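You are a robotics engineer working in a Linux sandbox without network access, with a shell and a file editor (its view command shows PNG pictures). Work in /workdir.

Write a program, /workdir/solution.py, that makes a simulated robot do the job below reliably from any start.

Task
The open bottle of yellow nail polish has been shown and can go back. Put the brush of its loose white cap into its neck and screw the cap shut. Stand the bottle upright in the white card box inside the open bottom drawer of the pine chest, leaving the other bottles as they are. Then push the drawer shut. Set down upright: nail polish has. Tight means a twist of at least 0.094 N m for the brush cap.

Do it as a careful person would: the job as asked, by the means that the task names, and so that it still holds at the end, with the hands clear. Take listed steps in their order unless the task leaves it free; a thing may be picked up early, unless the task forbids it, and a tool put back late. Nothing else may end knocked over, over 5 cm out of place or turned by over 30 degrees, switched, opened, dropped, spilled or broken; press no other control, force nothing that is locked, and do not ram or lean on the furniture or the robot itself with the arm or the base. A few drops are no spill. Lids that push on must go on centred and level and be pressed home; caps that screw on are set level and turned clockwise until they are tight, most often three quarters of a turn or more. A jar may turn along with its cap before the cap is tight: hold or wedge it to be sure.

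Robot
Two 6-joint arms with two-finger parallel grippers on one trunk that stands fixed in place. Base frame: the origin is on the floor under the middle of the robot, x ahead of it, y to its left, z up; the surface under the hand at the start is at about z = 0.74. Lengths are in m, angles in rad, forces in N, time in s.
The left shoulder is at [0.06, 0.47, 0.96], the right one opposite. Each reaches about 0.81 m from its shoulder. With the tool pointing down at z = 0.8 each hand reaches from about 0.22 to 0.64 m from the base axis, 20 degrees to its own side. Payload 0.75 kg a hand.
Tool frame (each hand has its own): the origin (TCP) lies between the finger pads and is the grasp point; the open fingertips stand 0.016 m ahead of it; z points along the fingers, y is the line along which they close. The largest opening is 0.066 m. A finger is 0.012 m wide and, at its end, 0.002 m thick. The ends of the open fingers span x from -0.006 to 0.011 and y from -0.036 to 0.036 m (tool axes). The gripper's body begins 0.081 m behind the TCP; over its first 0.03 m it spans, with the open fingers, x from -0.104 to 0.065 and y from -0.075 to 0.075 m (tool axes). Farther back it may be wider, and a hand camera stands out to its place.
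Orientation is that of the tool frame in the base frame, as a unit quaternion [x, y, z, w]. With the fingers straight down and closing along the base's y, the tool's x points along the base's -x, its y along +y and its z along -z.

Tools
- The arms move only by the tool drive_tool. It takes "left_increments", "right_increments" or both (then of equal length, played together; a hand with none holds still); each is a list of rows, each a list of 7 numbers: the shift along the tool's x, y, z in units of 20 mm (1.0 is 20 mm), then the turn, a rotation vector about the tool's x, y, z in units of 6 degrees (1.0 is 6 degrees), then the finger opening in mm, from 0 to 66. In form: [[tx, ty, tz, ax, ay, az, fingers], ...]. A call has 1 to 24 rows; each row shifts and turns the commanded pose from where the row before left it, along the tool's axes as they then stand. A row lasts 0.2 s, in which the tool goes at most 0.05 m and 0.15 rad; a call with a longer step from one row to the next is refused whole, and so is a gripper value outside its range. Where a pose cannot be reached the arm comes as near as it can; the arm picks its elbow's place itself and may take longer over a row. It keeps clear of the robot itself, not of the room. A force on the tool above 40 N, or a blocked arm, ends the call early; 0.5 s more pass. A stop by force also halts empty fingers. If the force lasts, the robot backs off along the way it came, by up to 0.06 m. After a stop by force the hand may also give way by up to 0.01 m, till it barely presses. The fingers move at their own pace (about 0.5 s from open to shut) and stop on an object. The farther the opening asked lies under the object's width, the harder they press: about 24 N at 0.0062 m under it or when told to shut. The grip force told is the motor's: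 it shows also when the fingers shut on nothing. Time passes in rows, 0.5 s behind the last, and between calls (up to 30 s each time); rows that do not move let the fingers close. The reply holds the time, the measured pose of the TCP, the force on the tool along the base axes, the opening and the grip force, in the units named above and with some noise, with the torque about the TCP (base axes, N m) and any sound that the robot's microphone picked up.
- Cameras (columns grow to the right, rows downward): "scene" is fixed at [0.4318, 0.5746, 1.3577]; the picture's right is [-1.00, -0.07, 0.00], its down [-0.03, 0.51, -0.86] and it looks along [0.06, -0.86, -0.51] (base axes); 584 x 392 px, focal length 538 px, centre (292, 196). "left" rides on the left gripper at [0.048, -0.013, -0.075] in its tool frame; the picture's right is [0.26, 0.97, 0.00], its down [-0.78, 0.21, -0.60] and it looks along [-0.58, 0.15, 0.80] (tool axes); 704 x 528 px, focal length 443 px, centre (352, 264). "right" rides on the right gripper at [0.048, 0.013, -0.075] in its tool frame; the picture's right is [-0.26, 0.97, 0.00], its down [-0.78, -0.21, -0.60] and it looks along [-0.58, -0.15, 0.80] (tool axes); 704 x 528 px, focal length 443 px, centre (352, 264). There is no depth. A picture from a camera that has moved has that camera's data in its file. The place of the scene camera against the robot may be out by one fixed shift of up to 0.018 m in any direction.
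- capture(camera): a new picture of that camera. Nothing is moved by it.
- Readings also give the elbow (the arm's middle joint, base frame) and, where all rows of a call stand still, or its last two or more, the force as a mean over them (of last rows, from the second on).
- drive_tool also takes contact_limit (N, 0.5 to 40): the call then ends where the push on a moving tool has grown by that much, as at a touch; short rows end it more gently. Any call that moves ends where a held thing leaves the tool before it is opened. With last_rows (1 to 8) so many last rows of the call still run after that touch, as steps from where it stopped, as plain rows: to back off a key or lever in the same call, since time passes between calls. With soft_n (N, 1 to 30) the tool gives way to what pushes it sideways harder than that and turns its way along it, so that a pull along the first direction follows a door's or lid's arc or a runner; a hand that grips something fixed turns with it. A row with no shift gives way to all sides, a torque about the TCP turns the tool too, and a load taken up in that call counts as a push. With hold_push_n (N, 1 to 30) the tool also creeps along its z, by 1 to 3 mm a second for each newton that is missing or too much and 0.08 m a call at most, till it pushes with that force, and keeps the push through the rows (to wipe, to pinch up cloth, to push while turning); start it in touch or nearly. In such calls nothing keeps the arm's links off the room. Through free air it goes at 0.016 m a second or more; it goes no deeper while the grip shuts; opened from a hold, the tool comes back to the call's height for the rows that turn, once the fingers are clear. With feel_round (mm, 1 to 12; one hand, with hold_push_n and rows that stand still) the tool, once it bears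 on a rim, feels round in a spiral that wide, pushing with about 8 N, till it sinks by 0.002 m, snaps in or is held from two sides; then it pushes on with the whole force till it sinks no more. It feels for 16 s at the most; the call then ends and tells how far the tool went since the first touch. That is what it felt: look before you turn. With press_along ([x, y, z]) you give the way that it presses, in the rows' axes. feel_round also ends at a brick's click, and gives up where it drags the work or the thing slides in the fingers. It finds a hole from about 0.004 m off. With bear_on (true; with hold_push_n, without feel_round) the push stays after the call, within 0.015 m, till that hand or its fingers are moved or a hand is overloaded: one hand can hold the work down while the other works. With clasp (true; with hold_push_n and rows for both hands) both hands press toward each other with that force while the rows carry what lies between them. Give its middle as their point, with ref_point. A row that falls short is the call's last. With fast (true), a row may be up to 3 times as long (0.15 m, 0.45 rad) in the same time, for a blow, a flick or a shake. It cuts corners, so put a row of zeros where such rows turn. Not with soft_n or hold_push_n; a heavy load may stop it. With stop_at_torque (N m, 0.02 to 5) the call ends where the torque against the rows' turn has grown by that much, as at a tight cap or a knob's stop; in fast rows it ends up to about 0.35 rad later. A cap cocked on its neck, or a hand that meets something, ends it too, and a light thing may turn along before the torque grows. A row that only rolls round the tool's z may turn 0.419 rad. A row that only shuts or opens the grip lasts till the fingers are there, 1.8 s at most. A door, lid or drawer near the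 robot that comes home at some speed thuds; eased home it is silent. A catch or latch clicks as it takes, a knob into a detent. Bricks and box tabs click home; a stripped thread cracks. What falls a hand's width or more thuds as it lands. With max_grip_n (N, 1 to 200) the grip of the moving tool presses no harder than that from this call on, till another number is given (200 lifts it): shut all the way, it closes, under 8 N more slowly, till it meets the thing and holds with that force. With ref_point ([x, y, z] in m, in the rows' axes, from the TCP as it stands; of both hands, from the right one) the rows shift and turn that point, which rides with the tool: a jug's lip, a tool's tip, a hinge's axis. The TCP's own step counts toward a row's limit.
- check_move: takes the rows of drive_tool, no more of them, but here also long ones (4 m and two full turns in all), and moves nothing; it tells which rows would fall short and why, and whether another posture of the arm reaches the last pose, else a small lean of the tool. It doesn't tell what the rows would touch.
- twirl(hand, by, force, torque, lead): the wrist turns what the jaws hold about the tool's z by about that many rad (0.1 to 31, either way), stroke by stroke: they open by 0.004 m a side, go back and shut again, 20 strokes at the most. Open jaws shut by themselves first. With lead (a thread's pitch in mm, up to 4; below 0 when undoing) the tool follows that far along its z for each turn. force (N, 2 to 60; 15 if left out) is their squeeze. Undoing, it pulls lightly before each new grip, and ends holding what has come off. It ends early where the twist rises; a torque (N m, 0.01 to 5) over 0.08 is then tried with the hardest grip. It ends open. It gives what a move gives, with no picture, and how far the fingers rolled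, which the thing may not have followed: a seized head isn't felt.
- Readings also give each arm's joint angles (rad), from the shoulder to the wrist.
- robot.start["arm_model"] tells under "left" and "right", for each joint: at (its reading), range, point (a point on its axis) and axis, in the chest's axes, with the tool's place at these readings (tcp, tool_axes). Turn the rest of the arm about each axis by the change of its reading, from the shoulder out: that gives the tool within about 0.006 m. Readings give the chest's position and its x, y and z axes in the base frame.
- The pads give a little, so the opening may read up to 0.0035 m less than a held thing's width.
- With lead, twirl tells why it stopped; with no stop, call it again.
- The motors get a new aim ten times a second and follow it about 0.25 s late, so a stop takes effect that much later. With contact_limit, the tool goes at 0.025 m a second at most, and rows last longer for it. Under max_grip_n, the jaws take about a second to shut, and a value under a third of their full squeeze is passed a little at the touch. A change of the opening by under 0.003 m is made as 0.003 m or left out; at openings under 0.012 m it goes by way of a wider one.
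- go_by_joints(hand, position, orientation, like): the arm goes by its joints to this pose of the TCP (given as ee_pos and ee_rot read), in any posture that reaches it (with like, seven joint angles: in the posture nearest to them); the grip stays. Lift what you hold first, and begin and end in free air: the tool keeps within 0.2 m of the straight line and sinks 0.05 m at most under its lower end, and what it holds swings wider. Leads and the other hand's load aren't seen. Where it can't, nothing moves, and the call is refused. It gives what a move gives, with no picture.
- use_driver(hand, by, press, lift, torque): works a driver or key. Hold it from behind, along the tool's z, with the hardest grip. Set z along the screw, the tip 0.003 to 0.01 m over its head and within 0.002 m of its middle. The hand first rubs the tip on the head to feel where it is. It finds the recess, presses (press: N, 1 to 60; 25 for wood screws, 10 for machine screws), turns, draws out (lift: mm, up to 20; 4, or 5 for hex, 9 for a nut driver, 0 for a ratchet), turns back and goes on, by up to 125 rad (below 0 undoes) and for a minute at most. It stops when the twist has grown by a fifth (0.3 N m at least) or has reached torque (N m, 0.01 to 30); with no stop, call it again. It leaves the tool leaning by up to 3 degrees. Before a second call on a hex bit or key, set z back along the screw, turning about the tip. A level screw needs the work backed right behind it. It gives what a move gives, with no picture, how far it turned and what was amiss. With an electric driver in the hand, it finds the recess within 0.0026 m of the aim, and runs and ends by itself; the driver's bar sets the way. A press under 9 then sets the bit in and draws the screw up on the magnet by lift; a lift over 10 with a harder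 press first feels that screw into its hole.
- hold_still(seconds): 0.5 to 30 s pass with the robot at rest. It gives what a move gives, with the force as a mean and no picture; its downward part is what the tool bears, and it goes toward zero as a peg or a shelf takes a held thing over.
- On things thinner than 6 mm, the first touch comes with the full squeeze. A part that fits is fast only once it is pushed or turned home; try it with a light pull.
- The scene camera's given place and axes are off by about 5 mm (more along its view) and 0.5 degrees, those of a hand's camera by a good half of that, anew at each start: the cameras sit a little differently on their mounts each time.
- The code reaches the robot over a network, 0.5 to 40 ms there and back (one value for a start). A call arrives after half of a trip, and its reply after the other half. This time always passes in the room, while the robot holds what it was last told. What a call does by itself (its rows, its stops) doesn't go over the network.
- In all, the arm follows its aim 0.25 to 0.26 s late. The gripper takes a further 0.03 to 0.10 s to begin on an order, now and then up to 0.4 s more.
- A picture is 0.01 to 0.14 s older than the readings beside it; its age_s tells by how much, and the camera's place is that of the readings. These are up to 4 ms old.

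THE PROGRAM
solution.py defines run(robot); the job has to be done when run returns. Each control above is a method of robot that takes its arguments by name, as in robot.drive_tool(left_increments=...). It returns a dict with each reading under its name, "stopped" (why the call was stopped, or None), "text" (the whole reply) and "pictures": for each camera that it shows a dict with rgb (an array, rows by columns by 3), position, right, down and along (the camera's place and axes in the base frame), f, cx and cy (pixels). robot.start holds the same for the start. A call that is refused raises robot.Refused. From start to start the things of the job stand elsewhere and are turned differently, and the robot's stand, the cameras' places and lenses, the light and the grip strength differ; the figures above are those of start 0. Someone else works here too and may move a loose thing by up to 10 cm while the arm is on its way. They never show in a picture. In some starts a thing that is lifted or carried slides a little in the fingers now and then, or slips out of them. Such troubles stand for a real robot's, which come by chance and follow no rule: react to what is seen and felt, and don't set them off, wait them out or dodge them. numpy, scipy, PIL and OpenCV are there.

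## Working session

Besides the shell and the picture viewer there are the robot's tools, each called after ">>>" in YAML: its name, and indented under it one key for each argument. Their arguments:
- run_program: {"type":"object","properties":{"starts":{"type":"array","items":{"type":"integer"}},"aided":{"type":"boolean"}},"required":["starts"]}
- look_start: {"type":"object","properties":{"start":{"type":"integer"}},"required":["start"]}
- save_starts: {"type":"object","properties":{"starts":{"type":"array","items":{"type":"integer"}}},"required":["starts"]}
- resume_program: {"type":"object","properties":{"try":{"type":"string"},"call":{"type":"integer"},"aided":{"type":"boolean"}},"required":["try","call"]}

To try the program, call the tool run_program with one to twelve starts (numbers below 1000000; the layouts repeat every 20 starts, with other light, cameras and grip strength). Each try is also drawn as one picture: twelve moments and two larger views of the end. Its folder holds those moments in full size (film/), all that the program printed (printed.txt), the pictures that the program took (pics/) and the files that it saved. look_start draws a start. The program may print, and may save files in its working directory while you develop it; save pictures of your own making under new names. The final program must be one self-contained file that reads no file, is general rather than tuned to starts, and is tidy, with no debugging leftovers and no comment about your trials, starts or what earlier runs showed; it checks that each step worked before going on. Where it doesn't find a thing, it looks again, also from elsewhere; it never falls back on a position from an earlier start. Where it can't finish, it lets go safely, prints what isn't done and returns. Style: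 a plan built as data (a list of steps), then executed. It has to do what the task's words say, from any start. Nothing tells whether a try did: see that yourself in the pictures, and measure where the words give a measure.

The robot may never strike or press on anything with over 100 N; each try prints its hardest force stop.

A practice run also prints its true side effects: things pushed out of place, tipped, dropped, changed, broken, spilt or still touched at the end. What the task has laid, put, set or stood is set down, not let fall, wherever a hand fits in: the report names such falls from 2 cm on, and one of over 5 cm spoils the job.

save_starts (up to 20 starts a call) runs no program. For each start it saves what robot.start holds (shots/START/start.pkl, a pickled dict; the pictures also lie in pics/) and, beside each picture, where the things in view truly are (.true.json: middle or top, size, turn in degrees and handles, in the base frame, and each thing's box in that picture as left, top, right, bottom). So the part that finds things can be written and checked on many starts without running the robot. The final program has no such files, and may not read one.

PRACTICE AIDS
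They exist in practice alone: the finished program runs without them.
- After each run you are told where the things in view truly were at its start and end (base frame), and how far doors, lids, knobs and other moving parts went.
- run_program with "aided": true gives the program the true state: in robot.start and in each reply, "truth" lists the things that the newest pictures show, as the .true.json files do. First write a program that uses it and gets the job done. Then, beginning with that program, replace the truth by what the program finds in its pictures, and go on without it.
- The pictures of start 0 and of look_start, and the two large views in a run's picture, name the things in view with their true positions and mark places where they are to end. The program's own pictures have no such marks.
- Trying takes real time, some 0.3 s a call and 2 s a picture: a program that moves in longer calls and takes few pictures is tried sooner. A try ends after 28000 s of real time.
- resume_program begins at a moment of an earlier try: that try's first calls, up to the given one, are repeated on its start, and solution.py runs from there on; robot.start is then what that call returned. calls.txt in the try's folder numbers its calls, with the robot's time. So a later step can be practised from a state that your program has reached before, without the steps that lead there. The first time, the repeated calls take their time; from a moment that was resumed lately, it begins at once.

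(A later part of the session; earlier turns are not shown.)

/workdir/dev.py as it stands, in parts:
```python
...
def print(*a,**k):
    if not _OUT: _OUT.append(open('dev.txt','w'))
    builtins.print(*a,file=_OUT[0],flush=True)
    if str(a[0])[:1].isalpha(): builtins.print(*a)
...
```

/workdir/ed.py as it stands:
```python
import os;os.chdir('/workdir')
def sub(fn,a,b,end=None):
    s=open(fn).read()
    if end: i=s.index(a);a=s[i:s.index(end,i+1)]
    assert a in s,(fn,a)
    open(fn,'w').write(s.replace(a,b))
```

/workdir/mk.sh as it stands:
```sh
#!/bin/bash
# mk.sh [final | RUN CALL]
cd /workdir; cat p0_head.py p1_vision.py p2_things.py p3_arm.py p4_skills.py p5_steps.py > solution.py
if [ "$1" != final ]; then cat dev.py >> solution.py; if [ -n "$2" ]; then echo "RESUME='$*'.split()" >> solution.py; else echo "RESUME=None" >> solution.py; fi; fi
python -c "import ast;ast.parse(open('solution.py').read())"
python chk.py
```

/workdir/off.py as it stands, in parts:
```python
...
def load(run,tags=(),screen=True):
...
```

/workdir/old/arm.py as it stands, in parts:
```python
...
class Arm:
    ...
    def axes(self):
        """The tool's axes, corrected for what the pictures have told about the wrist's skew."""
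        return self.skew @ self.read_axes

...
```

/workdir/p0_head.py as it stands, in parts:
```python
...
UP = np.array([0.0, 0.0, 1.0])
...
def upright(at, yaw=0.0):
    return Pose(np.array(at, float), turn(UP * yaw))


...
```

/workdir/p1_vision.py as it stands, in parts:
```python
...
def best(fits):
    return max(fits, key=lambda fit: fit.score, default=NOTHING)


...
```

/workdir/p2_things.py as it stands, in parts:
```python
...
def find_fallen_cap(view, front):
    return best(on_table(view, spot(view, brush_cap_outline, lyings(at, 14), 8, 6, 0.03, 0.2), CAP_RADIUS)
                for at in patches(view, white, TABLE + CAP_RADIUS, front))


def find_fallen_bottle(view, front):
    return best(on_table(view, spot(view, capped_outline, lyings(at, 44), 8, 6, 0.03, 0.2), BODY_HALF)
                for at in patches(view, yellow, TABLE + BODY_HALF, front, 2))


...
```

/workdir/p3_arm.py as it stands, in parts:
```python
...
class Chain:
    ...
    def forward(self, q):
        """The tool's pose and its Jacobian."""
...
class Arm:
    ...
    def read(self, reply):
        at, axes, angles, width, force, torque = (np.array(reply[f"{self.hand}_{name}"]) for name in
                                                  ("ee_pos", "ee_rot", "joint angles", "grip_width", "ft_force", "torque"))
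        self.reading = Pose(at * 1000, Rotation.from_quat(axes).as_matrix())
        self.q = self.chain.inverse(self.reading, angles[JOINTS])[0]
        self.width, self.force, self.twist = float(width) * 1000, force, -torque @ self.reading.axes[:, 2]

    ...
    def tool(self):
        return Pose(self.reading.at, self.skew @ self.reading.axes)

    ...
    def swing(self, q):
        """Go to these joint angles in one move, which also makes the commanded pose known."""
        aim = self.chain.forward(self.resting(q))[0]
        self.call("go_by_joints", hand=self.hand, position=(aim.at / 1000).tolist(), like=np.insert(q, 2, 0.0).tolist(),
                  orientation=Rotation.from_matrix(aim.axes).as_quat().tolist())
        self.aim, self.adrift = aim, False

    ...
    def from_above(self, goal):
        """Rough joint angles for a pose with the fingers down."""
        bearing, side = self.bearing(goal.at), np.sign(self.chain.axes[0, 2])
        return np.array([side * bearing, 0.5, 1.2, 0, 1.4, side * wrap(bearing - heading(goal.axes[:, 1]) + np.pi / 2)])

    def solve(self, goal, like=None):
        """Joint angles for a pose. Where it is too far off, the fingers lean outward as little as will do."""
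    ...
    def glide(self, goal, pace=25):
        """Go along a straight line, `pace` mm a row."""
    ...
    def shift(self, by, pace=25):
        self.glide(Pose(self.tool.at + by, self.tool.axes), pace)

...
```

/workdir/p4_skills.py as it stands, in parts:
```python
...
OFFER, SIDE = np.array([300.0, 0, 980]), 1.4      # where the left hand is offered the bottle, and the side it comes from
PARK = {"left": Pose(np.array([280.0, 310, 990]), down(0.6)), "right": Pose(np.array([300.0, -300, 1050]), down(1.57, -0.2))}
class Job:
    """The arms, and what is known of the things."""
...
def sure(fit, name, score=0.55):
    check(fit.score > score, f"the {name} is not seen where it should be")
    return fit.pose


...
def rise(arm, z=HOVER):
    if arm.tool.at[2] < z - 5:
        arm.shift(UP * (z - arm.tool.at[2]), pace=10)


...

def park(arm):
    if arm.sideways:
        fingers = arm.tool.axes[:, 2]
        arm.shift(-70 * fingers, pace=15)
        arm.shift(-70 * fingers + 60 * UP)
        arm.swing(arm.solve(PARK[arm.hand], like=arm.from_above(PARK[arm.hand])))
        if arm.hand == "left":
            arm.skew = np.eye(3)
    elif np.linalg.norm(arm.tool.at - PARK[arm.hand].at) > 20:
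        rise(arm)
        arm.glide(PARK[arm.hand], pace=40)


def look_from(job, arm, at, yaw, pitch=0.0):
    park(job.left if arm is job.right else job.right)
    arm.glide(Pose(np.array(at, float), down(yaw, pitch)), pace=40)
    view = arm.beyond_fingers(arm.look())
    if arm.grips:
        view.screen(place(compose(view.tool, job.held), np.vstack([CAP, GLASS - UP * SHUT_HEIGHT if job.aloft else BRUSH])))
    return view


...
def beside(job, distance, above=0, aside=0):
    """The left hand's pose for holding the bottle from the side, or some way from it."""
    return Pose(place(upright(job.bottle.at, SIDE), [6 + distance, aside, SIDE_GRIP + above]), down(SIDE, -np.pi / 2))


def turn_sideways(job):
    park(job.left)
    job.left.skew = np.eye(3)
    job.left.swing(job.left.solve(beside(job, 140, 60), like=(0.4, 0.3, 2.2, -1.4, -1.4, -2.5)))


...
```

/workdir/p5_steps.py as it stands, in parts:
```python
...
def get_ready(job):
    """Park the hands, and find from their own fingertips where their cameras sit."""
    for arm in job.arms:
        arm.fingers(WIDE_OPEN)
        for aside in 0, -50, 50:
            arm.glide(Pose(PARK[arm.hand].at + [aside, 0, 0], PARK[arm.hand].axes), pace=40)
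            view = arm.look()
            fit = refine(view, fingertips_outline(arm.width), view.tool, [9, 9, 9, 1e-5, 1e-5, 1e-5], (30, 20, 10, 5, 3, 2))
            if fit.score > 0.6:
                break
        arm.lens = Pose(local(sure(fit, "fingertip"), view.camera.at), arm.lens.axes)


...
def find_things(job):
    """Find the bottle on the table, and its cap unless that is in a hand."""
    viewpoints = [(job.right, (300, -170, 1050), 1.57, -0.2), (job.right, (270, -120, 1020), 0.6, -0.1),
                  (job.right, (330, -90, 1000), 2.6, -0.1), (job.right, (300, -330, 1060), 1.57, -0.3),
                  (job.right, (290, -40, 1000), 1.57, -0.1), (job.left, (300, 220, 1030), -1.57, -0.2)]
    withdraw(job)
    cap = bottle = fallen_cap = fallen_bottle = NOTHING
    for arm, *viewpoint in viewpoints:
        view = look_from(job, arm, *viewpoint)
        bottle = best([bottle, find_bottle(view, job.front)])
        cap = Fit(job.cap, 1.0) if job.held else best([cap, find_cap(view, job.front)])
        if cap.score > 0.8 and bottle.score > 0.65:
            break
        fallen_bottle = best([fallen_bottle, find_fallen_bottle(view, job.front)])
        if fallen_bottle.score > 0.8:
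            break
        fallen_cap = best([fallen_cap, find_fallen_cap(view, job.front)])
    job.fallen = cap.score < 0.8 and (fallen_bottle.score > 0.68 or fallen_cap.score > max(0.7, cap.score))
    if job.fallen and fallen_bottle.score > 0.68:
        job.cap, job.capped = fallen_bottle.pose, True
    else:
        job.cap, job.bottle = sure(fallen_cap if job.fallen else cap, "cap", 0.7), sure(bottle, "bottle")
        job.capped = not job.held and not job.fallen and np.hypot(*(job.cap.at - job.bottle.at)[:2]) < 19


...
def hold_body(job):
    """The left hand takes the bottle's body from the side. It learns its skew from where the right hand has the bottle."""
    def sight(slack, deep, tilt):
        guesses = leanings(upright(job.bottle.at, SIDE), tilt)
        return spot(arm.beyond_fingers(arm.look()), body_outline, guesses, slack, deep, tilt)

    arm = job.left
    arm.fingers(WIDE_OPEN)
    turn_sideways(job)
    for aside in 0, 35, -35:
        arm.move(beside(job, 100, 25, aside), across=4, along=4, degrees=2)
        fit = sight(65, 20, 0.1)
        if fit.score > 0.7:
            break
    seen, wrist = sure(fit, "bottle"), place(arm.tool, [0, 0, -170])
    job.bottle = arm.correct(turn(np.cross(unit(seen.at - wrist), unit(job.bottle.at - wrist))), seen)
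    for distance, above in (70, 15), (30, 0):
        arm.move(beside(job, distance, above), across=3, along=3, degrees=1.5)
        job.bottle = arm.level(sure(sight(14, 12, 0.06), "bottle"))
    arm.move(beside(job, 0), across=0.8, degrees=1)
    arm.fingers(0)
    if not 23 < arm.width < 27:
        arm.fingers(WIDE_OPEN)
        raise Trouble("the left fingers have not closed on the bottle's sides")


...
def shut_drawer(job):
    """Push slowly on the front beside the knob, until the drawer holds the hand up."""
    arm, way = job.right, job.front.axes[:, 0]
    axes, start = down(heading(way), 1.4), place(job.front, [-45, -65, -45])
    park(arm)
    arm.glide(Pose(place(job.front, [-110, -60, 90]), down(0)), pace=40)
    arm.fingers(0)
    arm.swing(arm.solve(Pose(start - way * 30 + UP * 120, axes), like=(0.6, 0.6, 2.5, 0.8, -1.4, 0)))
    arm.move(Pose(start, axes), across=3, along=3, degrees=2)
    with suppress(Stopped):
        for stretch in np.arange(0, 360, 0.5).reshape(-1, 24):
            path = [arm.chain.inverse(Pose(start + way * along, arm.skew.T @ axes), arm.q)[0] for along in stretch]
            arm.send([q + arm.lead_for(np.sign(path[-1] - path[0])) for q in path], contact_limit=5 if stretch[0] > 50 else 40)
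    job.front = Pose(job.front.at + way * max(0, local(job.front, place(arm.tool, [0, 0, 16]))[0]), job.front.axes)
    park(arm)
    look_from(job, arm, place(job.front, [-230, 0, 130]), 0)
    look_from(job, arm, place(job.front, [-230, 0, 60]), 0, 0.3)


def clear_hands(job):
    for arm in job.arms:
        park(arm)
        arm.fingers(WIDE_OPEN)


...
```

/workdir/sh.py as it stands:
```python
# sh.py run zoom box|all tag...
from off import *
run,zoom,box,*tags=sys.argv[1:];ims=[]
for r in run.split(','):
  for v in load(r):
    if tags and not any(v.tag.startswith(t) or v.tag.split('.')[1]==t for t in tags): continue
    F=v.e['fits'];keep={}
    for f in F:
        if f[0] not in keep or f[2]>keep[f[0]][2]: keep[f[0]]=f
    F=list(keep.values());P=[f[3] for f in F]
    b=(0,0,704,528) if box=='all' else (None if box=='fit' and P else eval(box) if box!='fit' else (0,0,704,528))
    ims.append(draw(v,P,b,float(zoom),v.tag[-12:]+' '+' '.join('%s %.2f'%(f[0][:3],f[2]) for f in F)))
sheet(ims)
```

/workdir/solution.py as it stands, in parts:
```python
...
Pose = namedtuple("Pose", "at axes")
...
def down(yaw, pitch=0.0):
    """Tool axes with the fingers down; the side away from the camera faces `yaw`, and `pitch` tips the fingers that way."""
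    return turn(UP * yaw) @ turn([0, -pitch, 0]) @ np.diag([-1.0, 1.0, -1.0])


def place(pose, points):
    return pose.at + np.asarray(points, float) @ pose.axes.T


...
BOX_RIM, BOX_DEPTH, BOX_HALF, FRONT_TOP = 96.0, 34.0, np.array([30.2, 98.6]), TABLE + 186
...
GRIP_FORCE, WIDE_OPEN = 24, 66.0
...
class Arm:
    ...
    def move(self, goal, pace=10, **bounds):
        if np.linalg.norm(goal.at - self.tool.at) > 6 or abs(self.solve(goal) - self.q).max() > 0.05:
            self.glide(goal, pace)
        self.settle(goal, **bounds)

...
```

View /workdir/v/a.png

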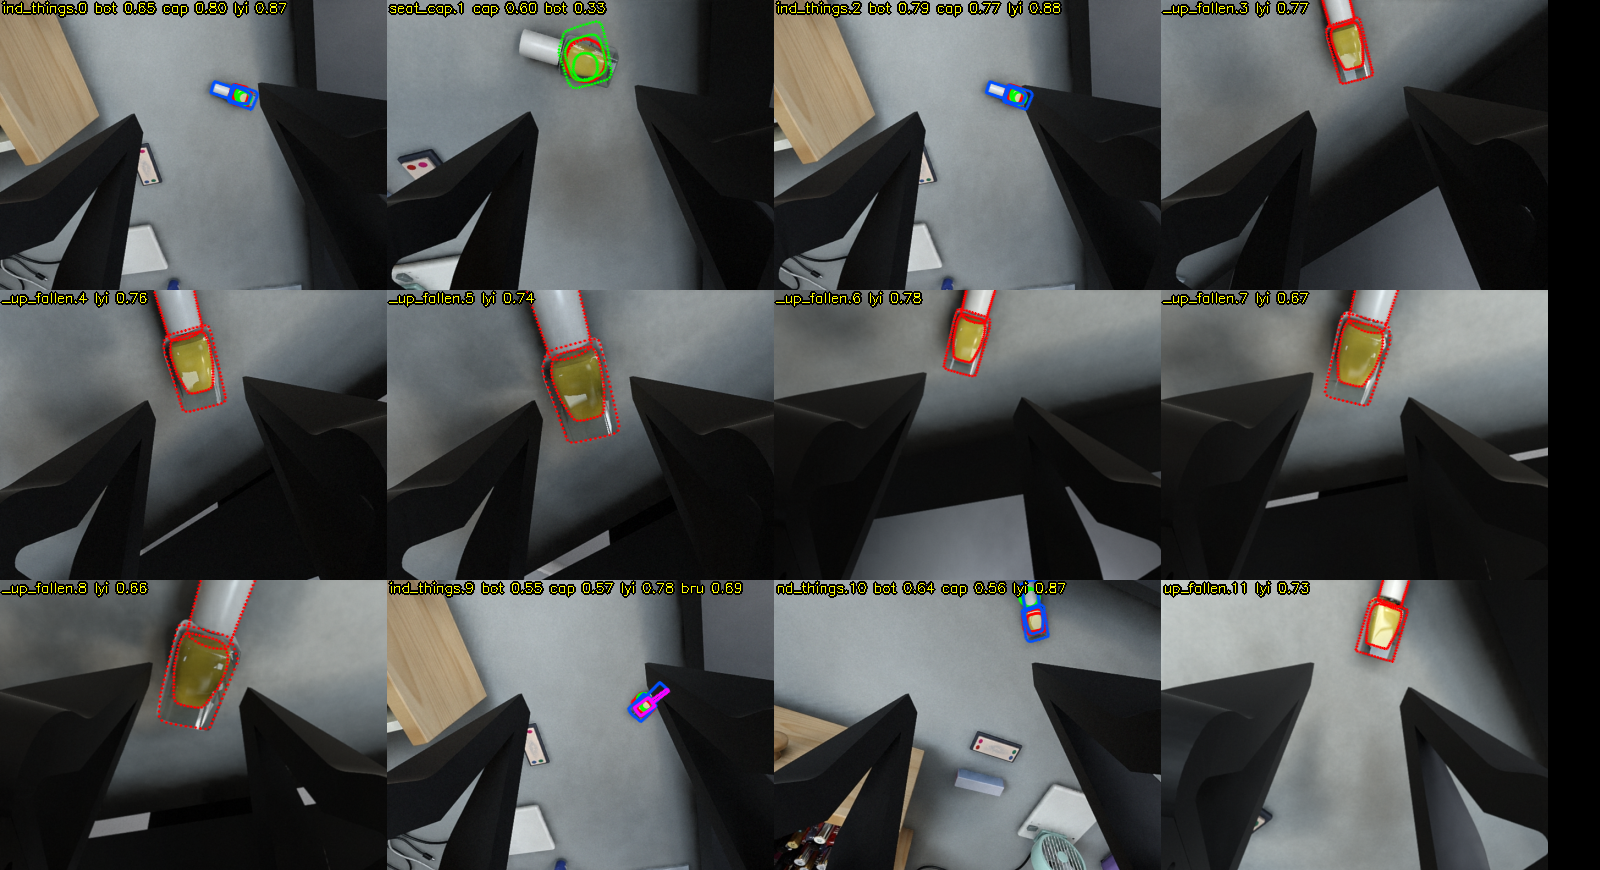

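```bash
cd /workdir && sed -n 160,192p runs/032_start124/calls.txt | cut -c1-200; grep -n "bring it upright" -A3 runs/032_start124/dev.txt | cut -c1-150 | head -30; grep -n "== 11" -A6 runs/031_start138/dev.txt | cut -c1-200
```

```text
160 243.4 s capture
161 246.3 s drive_tool
162 247.3 s hold_still
163 247.3 s capture
164 250.0 s drive_tool
165 251.3 s drive_tool
166 252.6 s drive_tool
167 253.9 s drive_tool
168 255.3 s drive_tool
169 256.6 s drive_tool
170 260.1 s drive_tool
171 261.8 s drive_tool
172 267.2 s drive_tool
173 272.5 s drive_tool
174 275.8 s drive_tool
175 276.8 s hold_still
176 277.6 s go_by_joints
177 279.3 s drive_tool
178 283.6 s drive_tool
179 289.1 s drive_tool
180 294.4 s drive_tool
181 296.0 s drive_tool
182 297.7 s drive_tool
183 301.2 s drive_tool
184 304.6 s drive_tool
185 305.3 s go_by_joints
186 307.4 s drive_tool
187 308.4 s hold_still
188 308.4 s capture
189 312.0 s drive_tool
190 313.0 s hold_still
191 313.0 s capture
192 316.8 s drive_tool
44:== 5 bring it upright: call 170 t 260.1
45:Could not bring it upright: the left hand's move was refused: it found no way there; nothing moved
46-== 3 find the bottle and its cap: call 176 t 276.8
47- look 9 call 189 r [ 299.1 -169.9 1046.6] yaw 90 w 51.6 skew [-0.3  0.1 -0.6] F [-1.  -1.5 -1.8] Tz 0.00 G 0 | B[239 -49 753] y37.0 t90 C[228 -57 7
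48-   bottle 0.55 [239.  -41.2 717.4] rel [-192.9   59.   296.5] lean 3.9 yaw 37
--
88:== 5 bring it upright: call 233 t 379.4
89:Could not bring it upright: the left hand's move was refused: it found no way there; nothing moved
90-== 3 find the bottle and its cap: call 236 t 383.7
91- look 17 call 249 r [ 298.2 -170.2 1045.6] yaw 90 w 51.6 skew [-0.3  0.1 -0.6] F [-2.2 -4.  -4.3] Tz -0.02 G 0 | B[251 -48 753] y36.0 t90 C[240 -57
92-   bottle 0.57 [249.5 -47.2 728.2] rel [-185.3   44.5  286.3] lean 5.4 yaw 39
--
121:== 5 bring it upright: call 273 t 454.5
122:Could not bring it upright: the left hand's move was refused: it found no way there; nothing moved
123-== 3 find the bottle and its cap: call 277 t 460.6
124- look 22 call 290 r [ 298.9 -169.7 1046.5] yaw 90 w 51.6 skew [-0.3  0.1 -0.6] F [-1.5 -3.  -3.8] Tz 0.00 G 0 | B[251 -49 753] y36.0 t90 C[239 -58
125-   bottle 0.55 [249.4 -49.7 730.5] rel [-180.9   46.9  286. ] lean 5.0 yaw 36
--
161:== 5 bring it upright: call 311 t 530.0
162:Could not bring it upright: the left hand's move was refused: it found no way there; nothing moved
163:Not done: bring it upright; tighten the cap; take the bottle back; stand the bottle in the card box; see that the bottle stands in the box; push t
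164-END call 326 t 566.7
256:== 11 hold the bottle with the left hand: call 257 t 330.1
257-  settle 1 [ 0.5 -0.7  4.8] -> [ 0.6 -0.3  1. ] [ -4   4 -32   1 -12  10  -6   8  -6   3  -5   5]
258- look 58 call 263 l [317.4 104.7 951.8] yaw 80 w 66.1 skew [0. 0. 0.] F [ 4.2 -4.  -1.4] Tz 0.02 G 0 | B[299   2 935] y81.0 t0 C[299   2 950] y-153.0 t0
259-   bottle 0.79 [275.   -1.4 912.1] rel [-40.6  22.6 111.6] lean 11.3 yaw 78
260-  settle 0 [-0.1  0.4  2.2] -> [-0.1  0.4  2.2] [ -4   4 -32  -2 -11  10  -6   7  -6   4  -5   7]
261- look 59 call 266 l [297.6  70.4 941.4] yaw 80 w 66.1 skew [ 0.5 -0.8  4.9] F [ 5.2 -3.4 -3.8] Tz 0.01 G 0 | B[299   2 936] y81.0 t0 C[299   2 950] y-153.0 t0
262-   bottle 0.84 [283.3  -1.5 911.7] rel [-29.7   1.9  73.3] lean 8.3 yaw 81
```

View /workdir/runs/032_start124/film.png

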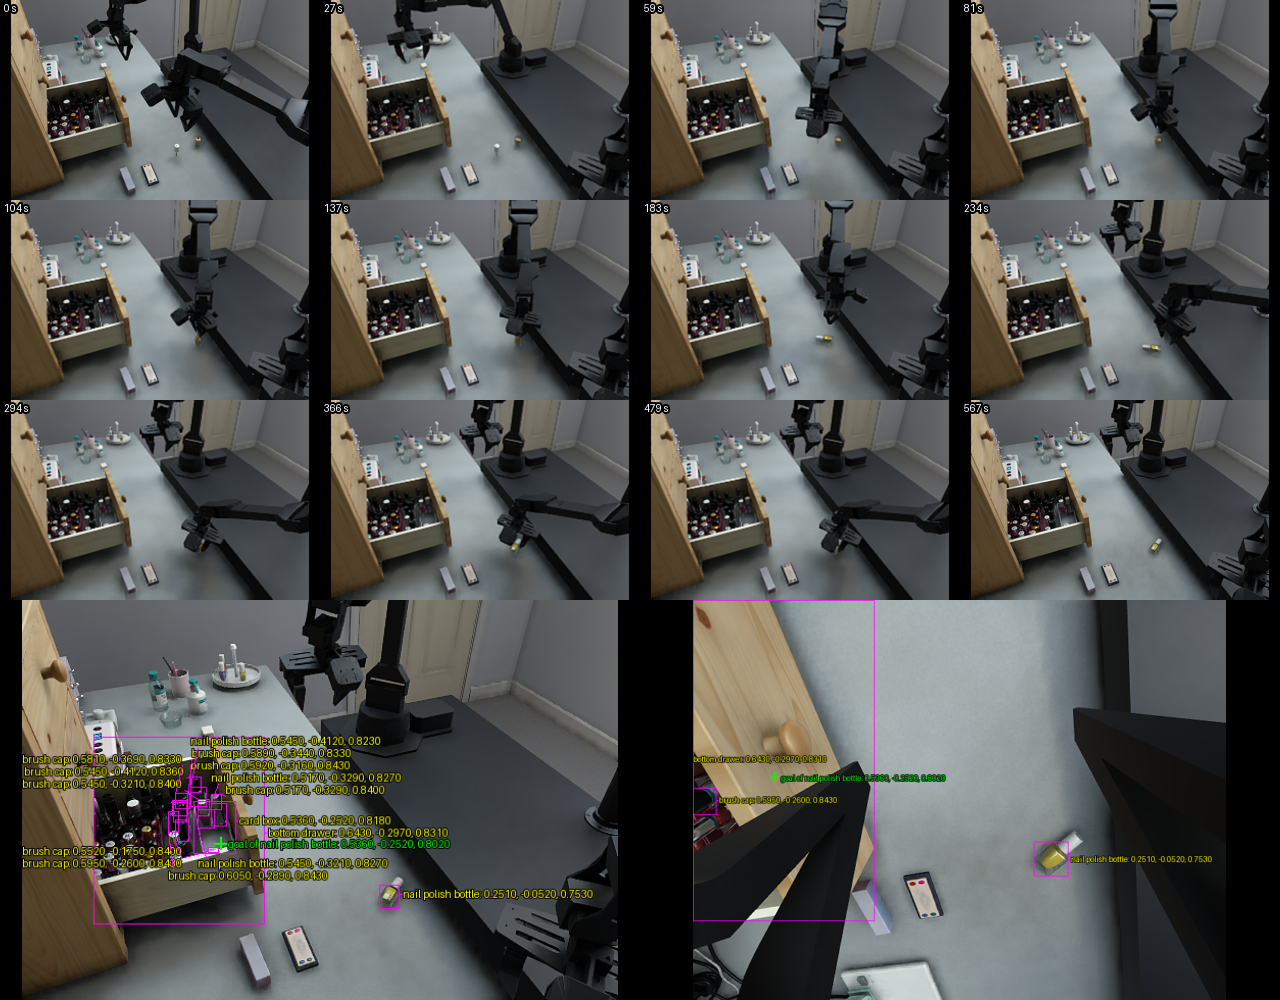

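```bash
cd /workdir && cat > k1.py <<'E'
import pickle
for f in('p0_head.py','p1_vision.py','p2_things.py','p3_arm.py','p4_skills.py'): exec(open(f).read())
np.set_printoptions(precision=2,suppress=True,linewidth=200)
S=pickle.load(open('shots/0/start.pkl','rb'))
class R: start=S
job=Job(R());L=job.left
job.bottle=upright(OFFER-UP*67.4)
print(L.chain.points,L.chain.axes,L.chain.rest)
q0=L.solve(PARK['left'],like=L.from_above(PARK['left']));print('park',q0)
for g in beside(job,140,60),beside(job,0):
    for like in (0.4,0.3,2.2,-1.4,-1.4,-2.5),(0.4,0.3,2.2,1.7,1.4,.6),q0:
        try: print(like,L.solve(g,like=like))
        except Trouble as t: print(t)
q1=L.solve(beside(job,140,60),like=(0.4,0.3,2.2,1.7,1.4,.6))
for p in np.linspace(0,1,6):
    t=L.chain.forward(q0+(q1-q0)*p)[0];print(t.at,t.axes[:,2],t.axes[:,0])
E
python k1.py
```

```text
[[  60.1  470.1  911.9]
 [  60.1  470.1  960. ]
 [ 191.9  269.  1149. ]
 [ 300.8  102.8 1171.9]
 [ 355.3   19.7 1183.3]
 [ 354.3   21.1 1078.6]] [[ 0.    0.   -1.  ]
 [ 0.84  0.55  0.  ]
 [ 0.84  0.55  0.  ]
 [-0.54  0.83 -0.11]
 [ 0.84  0.55 -0.  ]
 [ 0.01 -0.01  1.  ]] [0.99 0.71 0.75 0.   1.7  0.99]
park [ 0.63 -0.26  2.08  0.    1.32  1.23]
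(0.4, 0.3, 2.2, -1.4, -1.4, -2.5) [ 0.41  0.29  2.2  -1.38 -1.43 -2.51]
(0.4, 0.3, 2.2, 1.7, 1.4, 0.6) [0.41 0.3  2.2  1.76 1.43 0.63]
[ 0.63 -0.26  2.08  0.    1.32  1.23] [0.41 0.3  2.2  1.76 1.43 0.63]
(0.4, 0.3, 2.2, -1.4, -1.4, -2.5) [ 0.77  0.58  1.96 -1.06 -1.25 -2.63]
(0.4, 0.3, 2.2, 1.7, 1.4, 0.6) [0.77 0.58 1.96 2.09 1.25 0.51]
[ 0.63 -0.26  2.08  0.    1.32  1.23] [0.77 0.58 1.96 2.09 1.25 0.51]
[280. 310. 990.] [ 0. -0. -1.] [-0.83 -0.56 -0.  ]
[245.25 266.92 965.66] [-0.3  -0.21 -0.93] [-0.75 -0.55  0.36]
[227.11 222.06 962.67] [-0.49 -0.44 -0.75] [-0.57 -0.49  0.66]
[233.92 181.35 972.77] [-0.54 -0.68 -0.5 ] [-0.34 -0.36  0.87]
[268.   152.64 985.49] [-0.42 -0.88 -0.23] [-0.14 -0.19  0.97]
[324.81 143.88 990.6 ] [-0.17 -0.99 -0.  ] [ 0. -0.  1.]
```

```bash
cd /workdir
cat > e.py <<'E'
from ed import *
sub('p4_skills.py','''    job.left.swing(job.left.solve(beside(job, 140, 60), like=(0.4, 0.3, 2.2, -1.4, -1.4, -2.5)))
''','''    job.left.glide(beside(job, 140, 60))
''')
sub('p4_skills.py','def park(arm):','''def park(arm):
    home = PARK[arm.hand]
    if arm.sideways:
        fingers = arm.tool.axes[:, 2]
        arm.shift(-70 * fingers, pace=15)
        arm.shift(-70 * fingers + 60 * UP)
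        if arm.hand == "left":
            arm.skew = np.eye(3)
    if arm.q[4] < 0:
        arm.swing(arm.solve(home, like=arm.from_above(home)))
    elif np.linalg.norm(arm.tool.at - home.at) > 20:
        rise(arm)
        arm.glide(home, pace=40)


''','def look_from(')
sub('p5_steps.py','''        if cap.score > 0.8 and bottle.score > 0.65:
            break
        fallen_bottle''','''        if cap.score > 0.9 and bottle.score > 0.65:
            break
        fallen_bottle = best([fallen_bottle, find_fallen_bottle(view, job.front)])
        if fallen_bottle.score > 0.8:
            break
        fallen_cap = best([fallen_cap, find_fallen_cap(view, job.front)])
    if fallen_bottle.score > 0.68 and cap.score < 0.9:
        job.cap, job.capped, job.fallen = fallen_bottle.pose, True, True
    else:
        job.fallen = fallen_cap.score > cap.score
        job.cap, job.bottle = sure(best([cap, fallen_cap]), "cap", 0.7), sure(bottle, "bottle")
''','        job.capped = not job.held and not job.fallen')
E
python e.py && ./mk.sh 032_start124 170 031_start138 326 031_start126 228 027_start110 156
```

```text
(no output)
```

>>> resume_program:
  try: "032_start124"
  call: 170
  aided: true

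```text
start 124: the program ran to its end; ended at 583 s after 140 calls; force stops 0; side effects: none; picture: runs/033_start124/film.png
truly, at the start (base frame, m): nail polish bottle middle [0.231, -0.069, 0.765], turned -34.0 degrees; white card box top [0.536, -0.252, 0.802], turned -93.0 degrees; bottom drawer middle [0.643, -0.297, 0.831], slid to 0.253 (shut 0.0, open 0.27); brush cap middle [0.517, -0.329, 0.84], turned -94.0 degrees; brush cap middle [0.33, -0.05, 0.769], turned -90.0 degrees; brush cap middle [0.545, -0.321, 0.84], turned -94.0 degrees; brush cap middle [0.545, -0.412, 0.836], turned -60.0 degrees; nail polish bottle middle [0.517, -0.329, 0.827], turned -94.0 degrees; brush cap middle [0.581, -0.369, 0.833], turned -120.0 degrees; brush cap middle [0.592, -0.316, 0.843], turned -98.0 degrees; nail polish bottle middle [0.545, -0.321, 0.827], turned -94.0 degrees; brush cap middle [0.589, -0.344, 0.833], turned -50.0 degrees; nail polish bottle middle [0.545, -0.412, 0.823], turned -60.0 degrees; brush cap middle [0.594, -0.412, 0.833], turned -90.0 degrees; swatch plate middle [0.45, -0.01, 0.745], turned -90.0 degrees; brush cap middle [0.607, -0.362, 0.833], turned -90.0 degrees
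truly, at the end (base frame, m): bottom drawer middle [0.896, -0.297, 0.831], slid to -0.0 (shut 0.0, open 0.27); brush cap middle [0.46, 0.37, 0.779], turned -90.0 degrees; settled polish bottle middle [0.46, 0.37, 0.765], turned -90.0 degrees; face cloth middle [0.302, 0.488, 0.743], its own corners [[0.18, 0.59, 0.744], [0.198, 0.374, 0.743], [0.417, 0.39, 0.743], [0.4, 0.607, 0.743]], 100% lying open; mix key middle [0.573, 0.386, 0.78], slid to -0.0 (shut 0.0, open 0.002); nail dryer middle [0.572, 0.19, 0.802], turned -90.0 degrees; mixer cup middle [0.632, 0.41, 0.796], turned to 0.0 degrees (shut 0.0, open 360.0); polish mixer middle [0.62, 0.41, 0.761], turned -90.0 degrees; practice nail middle [0.46, -0.55, 0.753], turned -90.0 degrees; nail dryer switch middle [0.605, 0.14, 0.758], turned to -11.0 degrees (shut -11.0, open 11.0); swatch plate middle [0.45, -0.01, 0.745], turned -90.0 degrees; brush cap middle [0.57, -0.545, 0.78], turned -90.0 degrees
truly, parts that move: bottom drawer slides from 0 (shut) to 270 (open) mm: 253 at the start, -0 to 253 on the way, -0 at the end; mix key slides from 0 (shut) to 2 (open) mm: -0 at the start, -0 to -0 on the way, -0 at the end; nail dryer switch turns from -11 (shut) to 11 (open) degrees: -11 at the start, -11 to -11 on the way, -11 at the end; dryer fan turns from 0 (shut) to 360 (open) degrees: 0 at the start, 0 to 0 on the way, 0 at the end; mixer cup turns from 0 (shut) to 360 (open) degrees: 0 at the start, 0 to 0 on the way, 0 at the end
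STOP stopped in row 9 (right hand): the force on the tool changed by as much as was asked; the commanded pose now lies on the row's line, as far along as the tool got
The bottle is shut tight and stands in the card box, and the drawer is shut.
END call 310 t 583.1
```

```bash
cd /workdir && sed 's/skew.*F \[/F[/; s/  */ /g; s/\[ /[/g' runs/033_start124/dev.txt | cut -c1-150 | grep -v "^ settle" ; python sh.py 033_start124 0.55 all hand_over stand_in shut_dr check_b
```

```text
== 5 bring it upright: call 170 t 0
 look 0 call 182 r [312. -14.9 1070. ] yaw 132 w 43.7 F[-6.1 -12.4 -7.8] Tz -0.03 G 0 | B[290 -1 931] y-102.0 t8 C[290 -3 945] y-156.0 t8
 cap 0.94 [290.8 -8.4 973.9] rel [-15. 22.2 94.9] lean 8.1 yaw -0
 look 1 call 186 r [312.3 -14.8 1070.3] yaw 132 w 43.7 F[-4.4 -7.8 -5.4] Tz 0.02 G 0 | B[300 1 935] y-101.0 t1 C[300 1 949] y-156.0 t1
 cap 0.95 [300.3 -0.4 977.5] rel [-14.9 9.9 93. ] lean 0.8 yaw 0
 look 2 call 189 r [298.5 -0.2 1007.9] yaw 132 w 43.7 F[5. 11.5 6.1] Tz -0.05 G 0 | B[300 1 935] y-101.0 t1 C[300 1 949] y-156.0 t1
 cap 0.95 [301.2 -0.1 977.9] rel [1.8 -2. 30. ] lean 0.9 yaw 0
 look 3 call 194 r [300.7 0.3 968. ] yaw 132 w 43.7 F[-5.8 -10.8 -5.6] Tz 0.00 G 0 | B[300 1 935] y-101.0 t0 C[300 1 949] y-156.0 t0
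 cap 0.95 [301.5 0.5 978.1] rel [0.4 -0.6 -10.1] lean 1.2 yaw -0
== 14 tighten the cap: call 195 t 308.6
 roll lag -7 Tz 0.01 w 43.7 [-6. -11.9 -4.1] B[300 1 936] y-101.0 t1 C[300 1 950] y-156.0 t1
 roll lag 0 Tz 0.04 w 43.7 [3.8 7.4 3.3] B[300 1 936] y-101.0 t1 C[300 1 950] y-156.0 t1
 roll lag 3 Tz 0.05 w 43.7 [-4.4 -9.6 -3.6] B[300 1 936] y-101.0 t1 C[300 1 950] y-156.0 t1
 roll lag 1 Tz 0.02 w 43.7 [3.4 7.6 2.8] B[300 1 936] y-101.0 t1 C[300 1 950] y-156.0 t1
 roll lag 2 Tz 0.01 w 43.7 [-4.6 -10.5 -3.1] B[300 1 936] y-101.0 t1 C[300 1 950] y-156.0 t1
 roll lag 7 Tz 0.03 w 43.7 [4.1 8.3 4.1] B[300 1 936] y-101.0 t1 C[300 1 950] y-156.0 t1
 look 4 call 204 r [300.7 0.3 970.3] yaw -166 w 43.7 F[2.2 6.3 2.1] Tz 0.03 G 0 | B[300 1 936] y-101.0 t1 C[300 1 950] y-156.0 t1
 cap 0.82 [301.7 0.2 979.6] rel [0.8 0.4 -9.3] lean 2.6 yaw -0
 look 5 call 210 r [301.1 -0.3 970.2] yaw -166 w 43.7 F[2.6 7.4 2.9] Tz 0.04 G 0 | B[300 1 936] y-101.0 t1 C[300 1 950] y-156.0 t1
 cap 0.83 [300.5 -0.1 978.3] rel [-0.6 -0.3 -8.1] lean 0.3 yaw -0
 roll lag 8 Tz 0.05 w 16.8 [-3.7 -6.9 -3.2] B[300 1 936] y-101.0 t1 C[300 1 950] y-163.0 t1
 roll lag 5 Tz 0.06 w 16.8 [-4.5 -8.7 0.2] B[300 1 936] y-101.0 t1 C[300 1 950] y-170.0 t1
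 roll lag 9 Tz 0.06 w 16.8 [-3.3 -6.6 0.5] B[300 1 936] y-101.0 t1 C[300 1 950] y-176.0 t1
 roll lag 7 Tz 0.04 w 16.8 [-3.1 -6.5 0.7] B[300 1 936] y-101.0 t1 C[300 1 950] y177.0 t1
 roll lag 5 Tz 0.06 w 16.8 [-3.9 -6.2 0.5] B[300 1 936] y-101.0 t1 C[300 1 950] y170.0 t1
 roll lag 7 Tz 0.06 w 16.8 [-3.4 -7.2 -0.2] B[300 1 936] y-101.0 t1 C[300 1 950] y163.0 t1
 roll lag 8 Tz 0.06 w 16.8 [-3.5 -6.9 0.2] B[300 1 937] y-101.0 t1 C[300 1 950] y156.0 t1
 roll lag 3 Tz 0.07 w 16.8 [-3.5 -7.5 -0.2] B[300 1 937] y-101.0 t1 C[300 1 950] y149.0 t1
 roll lag 4 Tz 0.02 w 16.8 [-3.8 -7.6 0.2] B[300 1 937] y-101.0 t1 C[300 1 950] y142.0 t1
 roll lag 7 Tz 0.08 w 16.8 [0. 0.3 0.3] B[300 1 937] y-101.0 t1 C[300 1 950] y135.0 t1
 roll lag 6 Tz 0.08 w 16.8 [-3.7 -7.4 0.2] B[300 1 937] y-101.0 t1 C[300 1 951] y129.0 t1
 roll lag 1 Tz 0.08 w 16.8 [-3.1 -7.7 0.3] B[300 1 937] y-101.0 t1 C[300 1 951] y121.0 t1
 roll lag 3 Tz 0.06 w 16.8 [-3.4 -6.2 -0.5] B[300 1 937] y-101.0 t1 C[300 1 951] y115.0 t1
 roll lag 5 Tz 0.05 w 16.8 [0.4 0.9 0.3] B[300 1 937] y-101.0 t1 C[300 1 951] y108.0 t1
 roll lag 6 Tz 0.03 w 16.8 [-3.7 -6.7 -0.4] B[300 1 937] y-101.0 t1 C[300 1 951] y101.0 t1
 roll lag 8 Tz 0.07 w 16.8 [-0.4 1.4 -0.6] B[300 1 937] y-101.0 t1 C[300 1 951] y94.0 t1
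 roll lag 5 Tz 0.05 w 16.8 [0.4 1.1 1.1] B[300 1 937] y-101.0 t1 C[300 1 951] y87.0 t1
 roll lag 8 Tz 0.15 w 16.8 [-0.6 0. 0.8] B[300 1 937] y-101.0 t1 C[300 1 951] y81.0 t1
 roll lag 9 Tz 0.17 w 16.8 [-1. 0.4 -0.1] B[300 1 937] y-101.0 t1 C[300 1 950] y74.0 t1
 roll lag 16 Tz 0.20 w 16.8 [0.8 0.4 -0.5] B[300 1 937] y-101.0 t1 C[300 1 950] y67.0 t1
== 15 take the bottle back: call 231 t 350.9
 look 6 call 234 r [301.3 -0. 970.6] yaw 56 w 43.8 F[2.7 1.3 0.9] Tz 0.04 G 0 | B[300 1 937] y-101.0 t1 C[300 1 950] y68.0 t1
 cap 0.92 [300.8 0.3 978.8] rel [0.1 0.5 -8.2] lean 0.9 yaw -0
 look 7 call 243 r [300.8 0.1 968.5] yaw 180 w 43.8 F[-0.9 -2. -1.9] Tz 0.01 G 0 | B[300 1 937] y-101.0 t1 C[300 1 950] y68.0 t1
 cap 0.92 [300.5 0.3 978.4] rel [0.7 -0.2 -9.9] lean 0.2 yaw -0
 look 8 call 250 r [300.8 -0.1 969.8] yaw 180 w 16.6 F[0. -2.6 -0.6] Tz 0.05 G 25 | B[300 1 938] y-101.0 t1 C[300 1 951] y68.0 t1
 cap 0.96 [300.6 -0.2 979.7] rel [0.8 0.1 -9.8] lean 0.6 yaw -0
 bottle 0.78 [300.8 0.1 912.6] rel [-5.4 -0.3 57. ] lean 0.5 yaw 78
== 16 stand the bottle in the card box: call 250 t 380.0
 look 9 call 254 r [538.3 -229.4 1017.2] yaw -180 w 16.6 F[14.5 8.6 5.6] Tz 0.04 G 26 | B[538 -229 985] y-101.0 t1 C[538 -229 998] y68.0 t1
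 cap 0.88 [538. -229.3 1026.6] rel [0.5 -0.1 -9.4] lean 0.1 yaw 0
 box 0.80 [534.4 -255.8 835.2] rel [-20.2 25. 181.1] lean 0.3 yaw -3
 box 0.60 [537.1 -256.1 835.3] rel [-17.5 25.3 181.3] lean 0.6 yaw -3
 box 0.59 [540.8 -256.2 835.2] rel [-13.8 25.4 181.7] lean 0.3 yaw -4
 look 10 call 257 r [538.6 -230.2 903. ] yaw 180 w 16.6 F[-11. -5.5 -3.7] Tz 0.03 G 25 | B[538 -230 871] y-101.0 t1 C[538 -230 884] y68.0 t1
 cap 0.96 [538.4 -230.1 912.6] rel [0.6 -0.1 -9.6] lean 0.4 yaw -0
 look 11 call 260 r [538.7 -230.2 867.5] yaw 180 w 16.6 F[-0.1 -0.8 -1.1] Tz -0.05 G 25 | 
 cap 0.83 [538.5 -230.1 877.2] rel [0.7 -0. -9.7] lean 0.4 yaw 0
== 17 see that the bottle stands in the box: call 262 t 403.5
 look 12 call 265 r [539.2 -229.9 918.1] yaw 180 w 29.7 F[3.8 2.1 -0.1] Tz 0.01 G 0 | 
 cap 0.92 [539.6 -230.1 868.7] rel [-4.1 -0.1 49.3] lean 0.8 yaw -0
== 18 push the drawer shut: call 266 t 411.3
 push [299.7 -298.8 1056.8] [0.4, -1.9, 0.5]
 push [368.4 -355. 1016. ] [1.8, 1.0, -2.0]
 push [368.5 -355. 1016.2] [2.3, 2.1, -1.2]
 push [405.6 -358.9 1000.7] [9.8, 4.0, -3.8]
 push [435.8 -359.3 880.6] [2.6, 1.5, -1.5]
 push [434.7 -359.7 879.3] [1.2, 0.0, -2.0]
 push [446. -360.8 878.3] [-8.4, -1.9, 6.4]
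 push [458. -360. 878.7] [-8.0, -2.9, 5.9]
 push [468.3 -360.1 879. ] [-19.9, -2.8, 10.3]
 push [479.4 -359.8 878.5] [-19.9, -3.5, 10.2]
 push [492.5 -359.6 878.4] [-20.5, -2.4, 9.9]
 push [503.7 -359.7 878.5] [-21.0, -4.3, 8.8]
 push [516.5 -359.6 878.4] [-20.6, -4.6, 8.1]
 push [528.3 -359.6 878.5] [-20.2, -4.1, 8.4]
 push [541.1 -359.6 878.5] [-21.5, -5.1, 8.2]
 push [553.1 -359.5 878.6] [-21.3, -4.5, 7.9]
 push [565.3 -359.4 878.2] [-22.6, -5.3, 9.1]
 push [577.4 -359.2 878.6] [-21.6, -4.6, 8.2]
 push [590. -359.2 878.5] [-22.4, -4.9, 7.6]
 push [602.4 -359.4 878.5] [-21.4, -4.5, 6.1]
 push [614.1 -359.3 878.5] [-23.9, -4.0, 8.1]
 push [627. -359.3 878.4] [-24.1, -5.5, 8.2]
 push [638.4 -359.2 878.5] [-23.0, -5.8, 7.2]
 push [651.3 -359.3 878.5] [-24.1, -4.9, 6.5]
 push [663.6 -359.3 878.5] [-24.3, -5.5, 7.1]
 push [675.6 -359.1 878.5] [-25.4, -3.5, 7.2]
 push [687.7 -359. 878.7] [-24.0, -4.3, 6.5]
 push [700.6 -359.1 878.5] [-25.7, -5.0, 7.3]
 push [712.3 -359. 878.3] [-27.1, -3.5, 6.7]
 push [715.6 -359.2 878.1] [-8.2, -0.9, 1.7]
STOP stopped in row 9 (right hand): the force on the tool changed by as much as was asked; the commanded pose now lies on the row's line, as far along
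 push [715.4 -359.2 877.9] [-4.8, -0.2, 0.0]
 push [646.5 -358.4 887.2] [4.5, 0.8, -1.7]
 push [576.8 -357.9 960.8] [-0.9, 0.1, 0.8]
 push [301. -300.3 1045.3] [1.3, 0.8, -8.1]
 push [502.9 -297.4 1051.4] [-3.0, -2.0, -3.4]
 push [503. -297.4 1051.6] [-2.3, 0.1, -2.3]
 look 13 call 303 r [503. -297.4 1051.6] yaw -0 w 0.0 F[-2.3 0.1 -2.3] Tz 0.02 G 19 | 
 push [502.5 -296.4 982.7] [11.1, 5.2, 3.9]
 push [502.5 -296.4 982.6] [9.2, 4.9, 3.2]
 look 14 call 306 r [502.5 -296.4 982.6] yaw 0 w 0.0 F[9.2 4.9 3.2] Tz 0.03 G 20 | 
== 19 take the hands away: call 306 t 574.2
The bottle is shut tight and stands in the card box, and the drawer is shut.
END call 310 t 583.1
```

View /workdir/v/a.png

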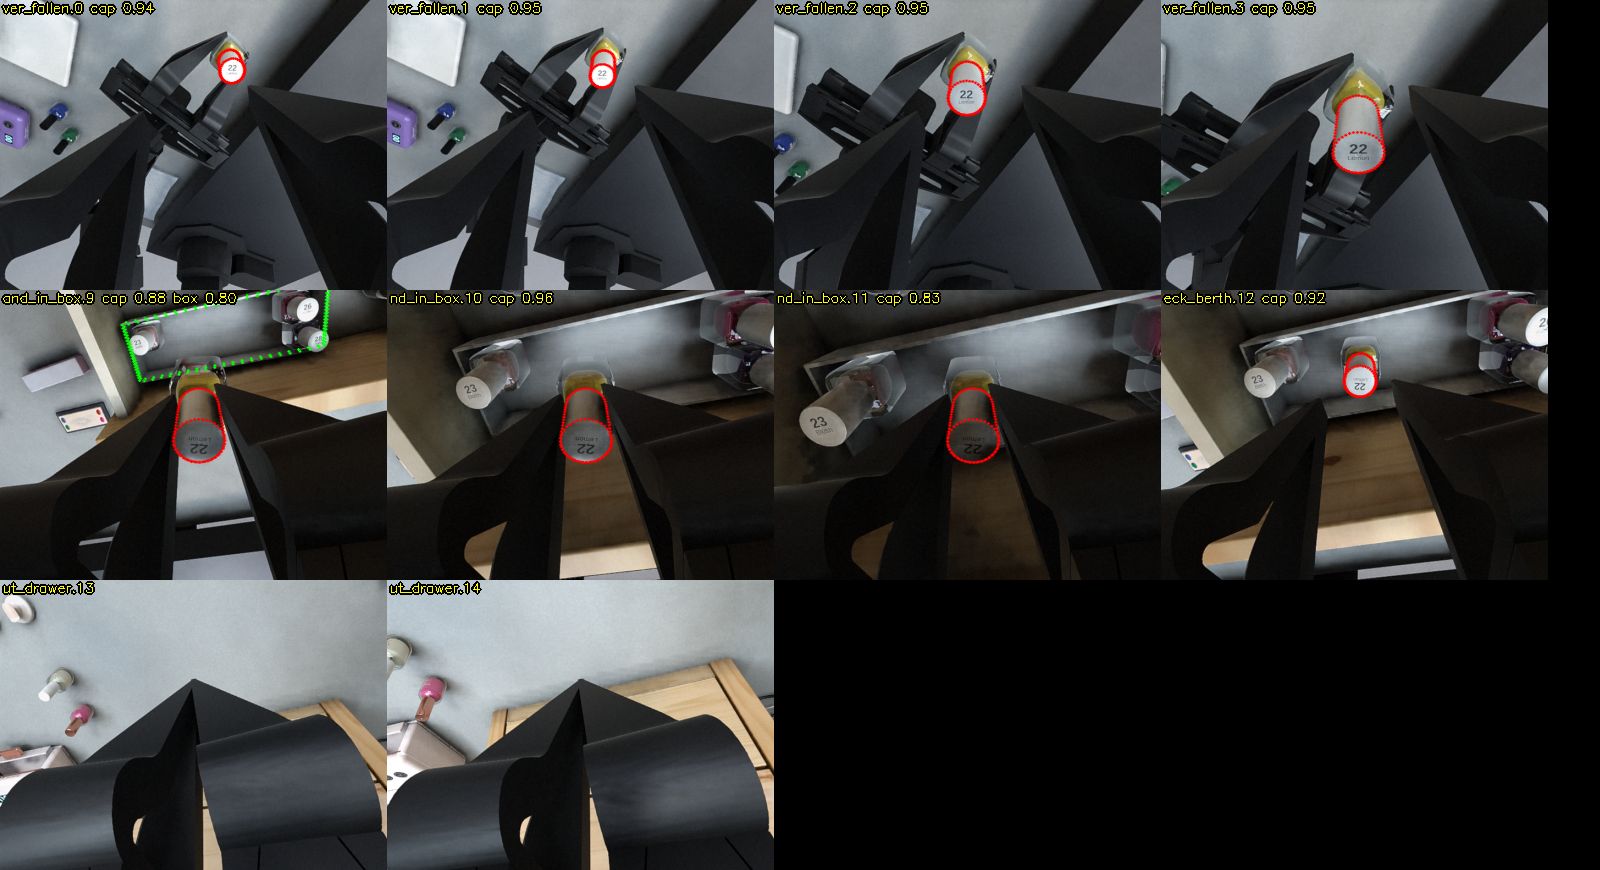

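```bash
cd /workdir
cat > e.py <<'E'
from ed import *
sub('p5_steps.py','''    arm.glide(Pose(place(job.front, [-110, -60, 90]), down(0)), pace=40)
''','''    arm.fingers(0)
    arm.swing(arm.solve(Pose(np.array([PARK["right"].at[0] + 50, start[1], FRONT_TOP + 75]), axes), like=(0.6, 0.6, 2.5, 0.8, -1.4, 0)))
''','    arm.move(Pose(start, axes)')
sub('p5_steps.py','''    look_from(job, arm, place(job.front, [-230, 0, 130]), 0)
''','''    arm.fingers(WIDE_OPEN)
    look_from(job, arm, place(job.front, [-230, 0, 60]), 0, 0.7)
    look_from(job, arm, place(job.front, [-150, 0, 30]), 0, 0.7)


''','def clear_hands(')
E
python e.py && ./mk.sh 033_start124 266 && sed -i 's/np.arange(0, 360, 0.5).reshape/np.arange(0, TRAVEL.pop(0), 0.5).reshape/' solution.py && cat >> solution.py <<'E'
TRAVEL=[264,48,360]
PLAN=PLAN[:19]+[PLAN[18]]*2+PLAN[19:]
E
```

```text
(no output)
```

>>> resume_program:
  try: "033_start124"
  call: 266
  aided: true

```text
start 124: the program ran to its end; ended at 681 s after 80 calls; force stops 2, the hardest at 40 N; side effects: polish lemon was dropped, not set down; picture: runs/034_start124/film.png
truly, at the start (base frame, m): nail polish bottle middle [0.231, -0.069, 0.765], turned -34.0 degrees; white card box top [0.536, -0.252, 0.802], turned -93.0 degrees; bottom drawer middle [0.643, -0.297, 0.831], slid to 0.253 (shut 0.0, open 0.27); brush cap middle [0.517, -0.329, 0.84], turned -94.0 degrees; brush cap middle [0.33, -0.05, 0.769], turned -90.0 degrees; brush cap middle [0.545, -0.321, 0.84], turned -94.0 degrees; brush cap middle [0.545, -0.412, 0.836], turned -60.0 degrees; nail polish bottle middle [0.517, -0.329, 0.827], turned -94.0 degrees; brush cap middle [0.581, -0.369, 0.833], turned -120.0 degrees; brush cap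 middle [0.592, -0.316, 0.843], turned -98.0 degrees; nail polish bottle middle [0.545, -0.321, 0.827], turned -94.0 degrees; brush cap middle [0.589, -0.344, 0.833], turned -50.0 degrees; nail polish bottle middle [0.545, -0.412, 0.823], turned -60.0 degrees; brush cap middle [0.594, -0.412, 0.833], turned -90.0 degrees; swatch plate middle [0.45, -0.01, 0.745], turned -90.0 degrees; brush cap middle [0.607, -0.362, 0.833], turned -90.0 degrees
truly, at the end (base frame, m): nail polish bottle middle [0.299, 0.002, 0.765], turned -97.0 degrees; bottom drawer middle [0.896, -0.297, 0.831], slid to -0.0 (shut 0.0, open 0.27); brush cap middle [0.299, 0.002, 0.778], turned 71.0 degrees; nail dryer middle [0.572, 0.19, 0.802], turned -90.0 degrees; practice nail middle [0.46, -0.55, 0.753], turned -90.0 degrees; nail dryer switch middle [0.605, 0.14, 0.758], turned to -11.0 degrees (shut -11.0, open 11.0); swatch plate middle [0.45, -0.01, 0.745], turned -90.0 degrees; brush cap middle [0.57, -0.545, 0.78], turned -90.0 degrees
truly, parts that move: bottom drawer slides from 0 (shut) to 270 (open) mm: 253 at the start, -0 to 253 on the way, -0 at the end; nail dryer switch turns from -11 (shut) to 11 (open) degrees: -11 at the start, -11 to -11 on the way, -11 at the end
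STOP stopped in row 23 (right hand): the force on the tool passed its limit at 40 N (the readings are from after the stop); the commanded pose is now the measured one
STOP stopped in row 18 (right hand): the force on the tool passed its limit at 40 N (the readings are from after the stop); the commanded pose is now the measured one
The bottle is shut tight and stands in the card box, and the drawer is shut.
END call 346 t 680.9
```

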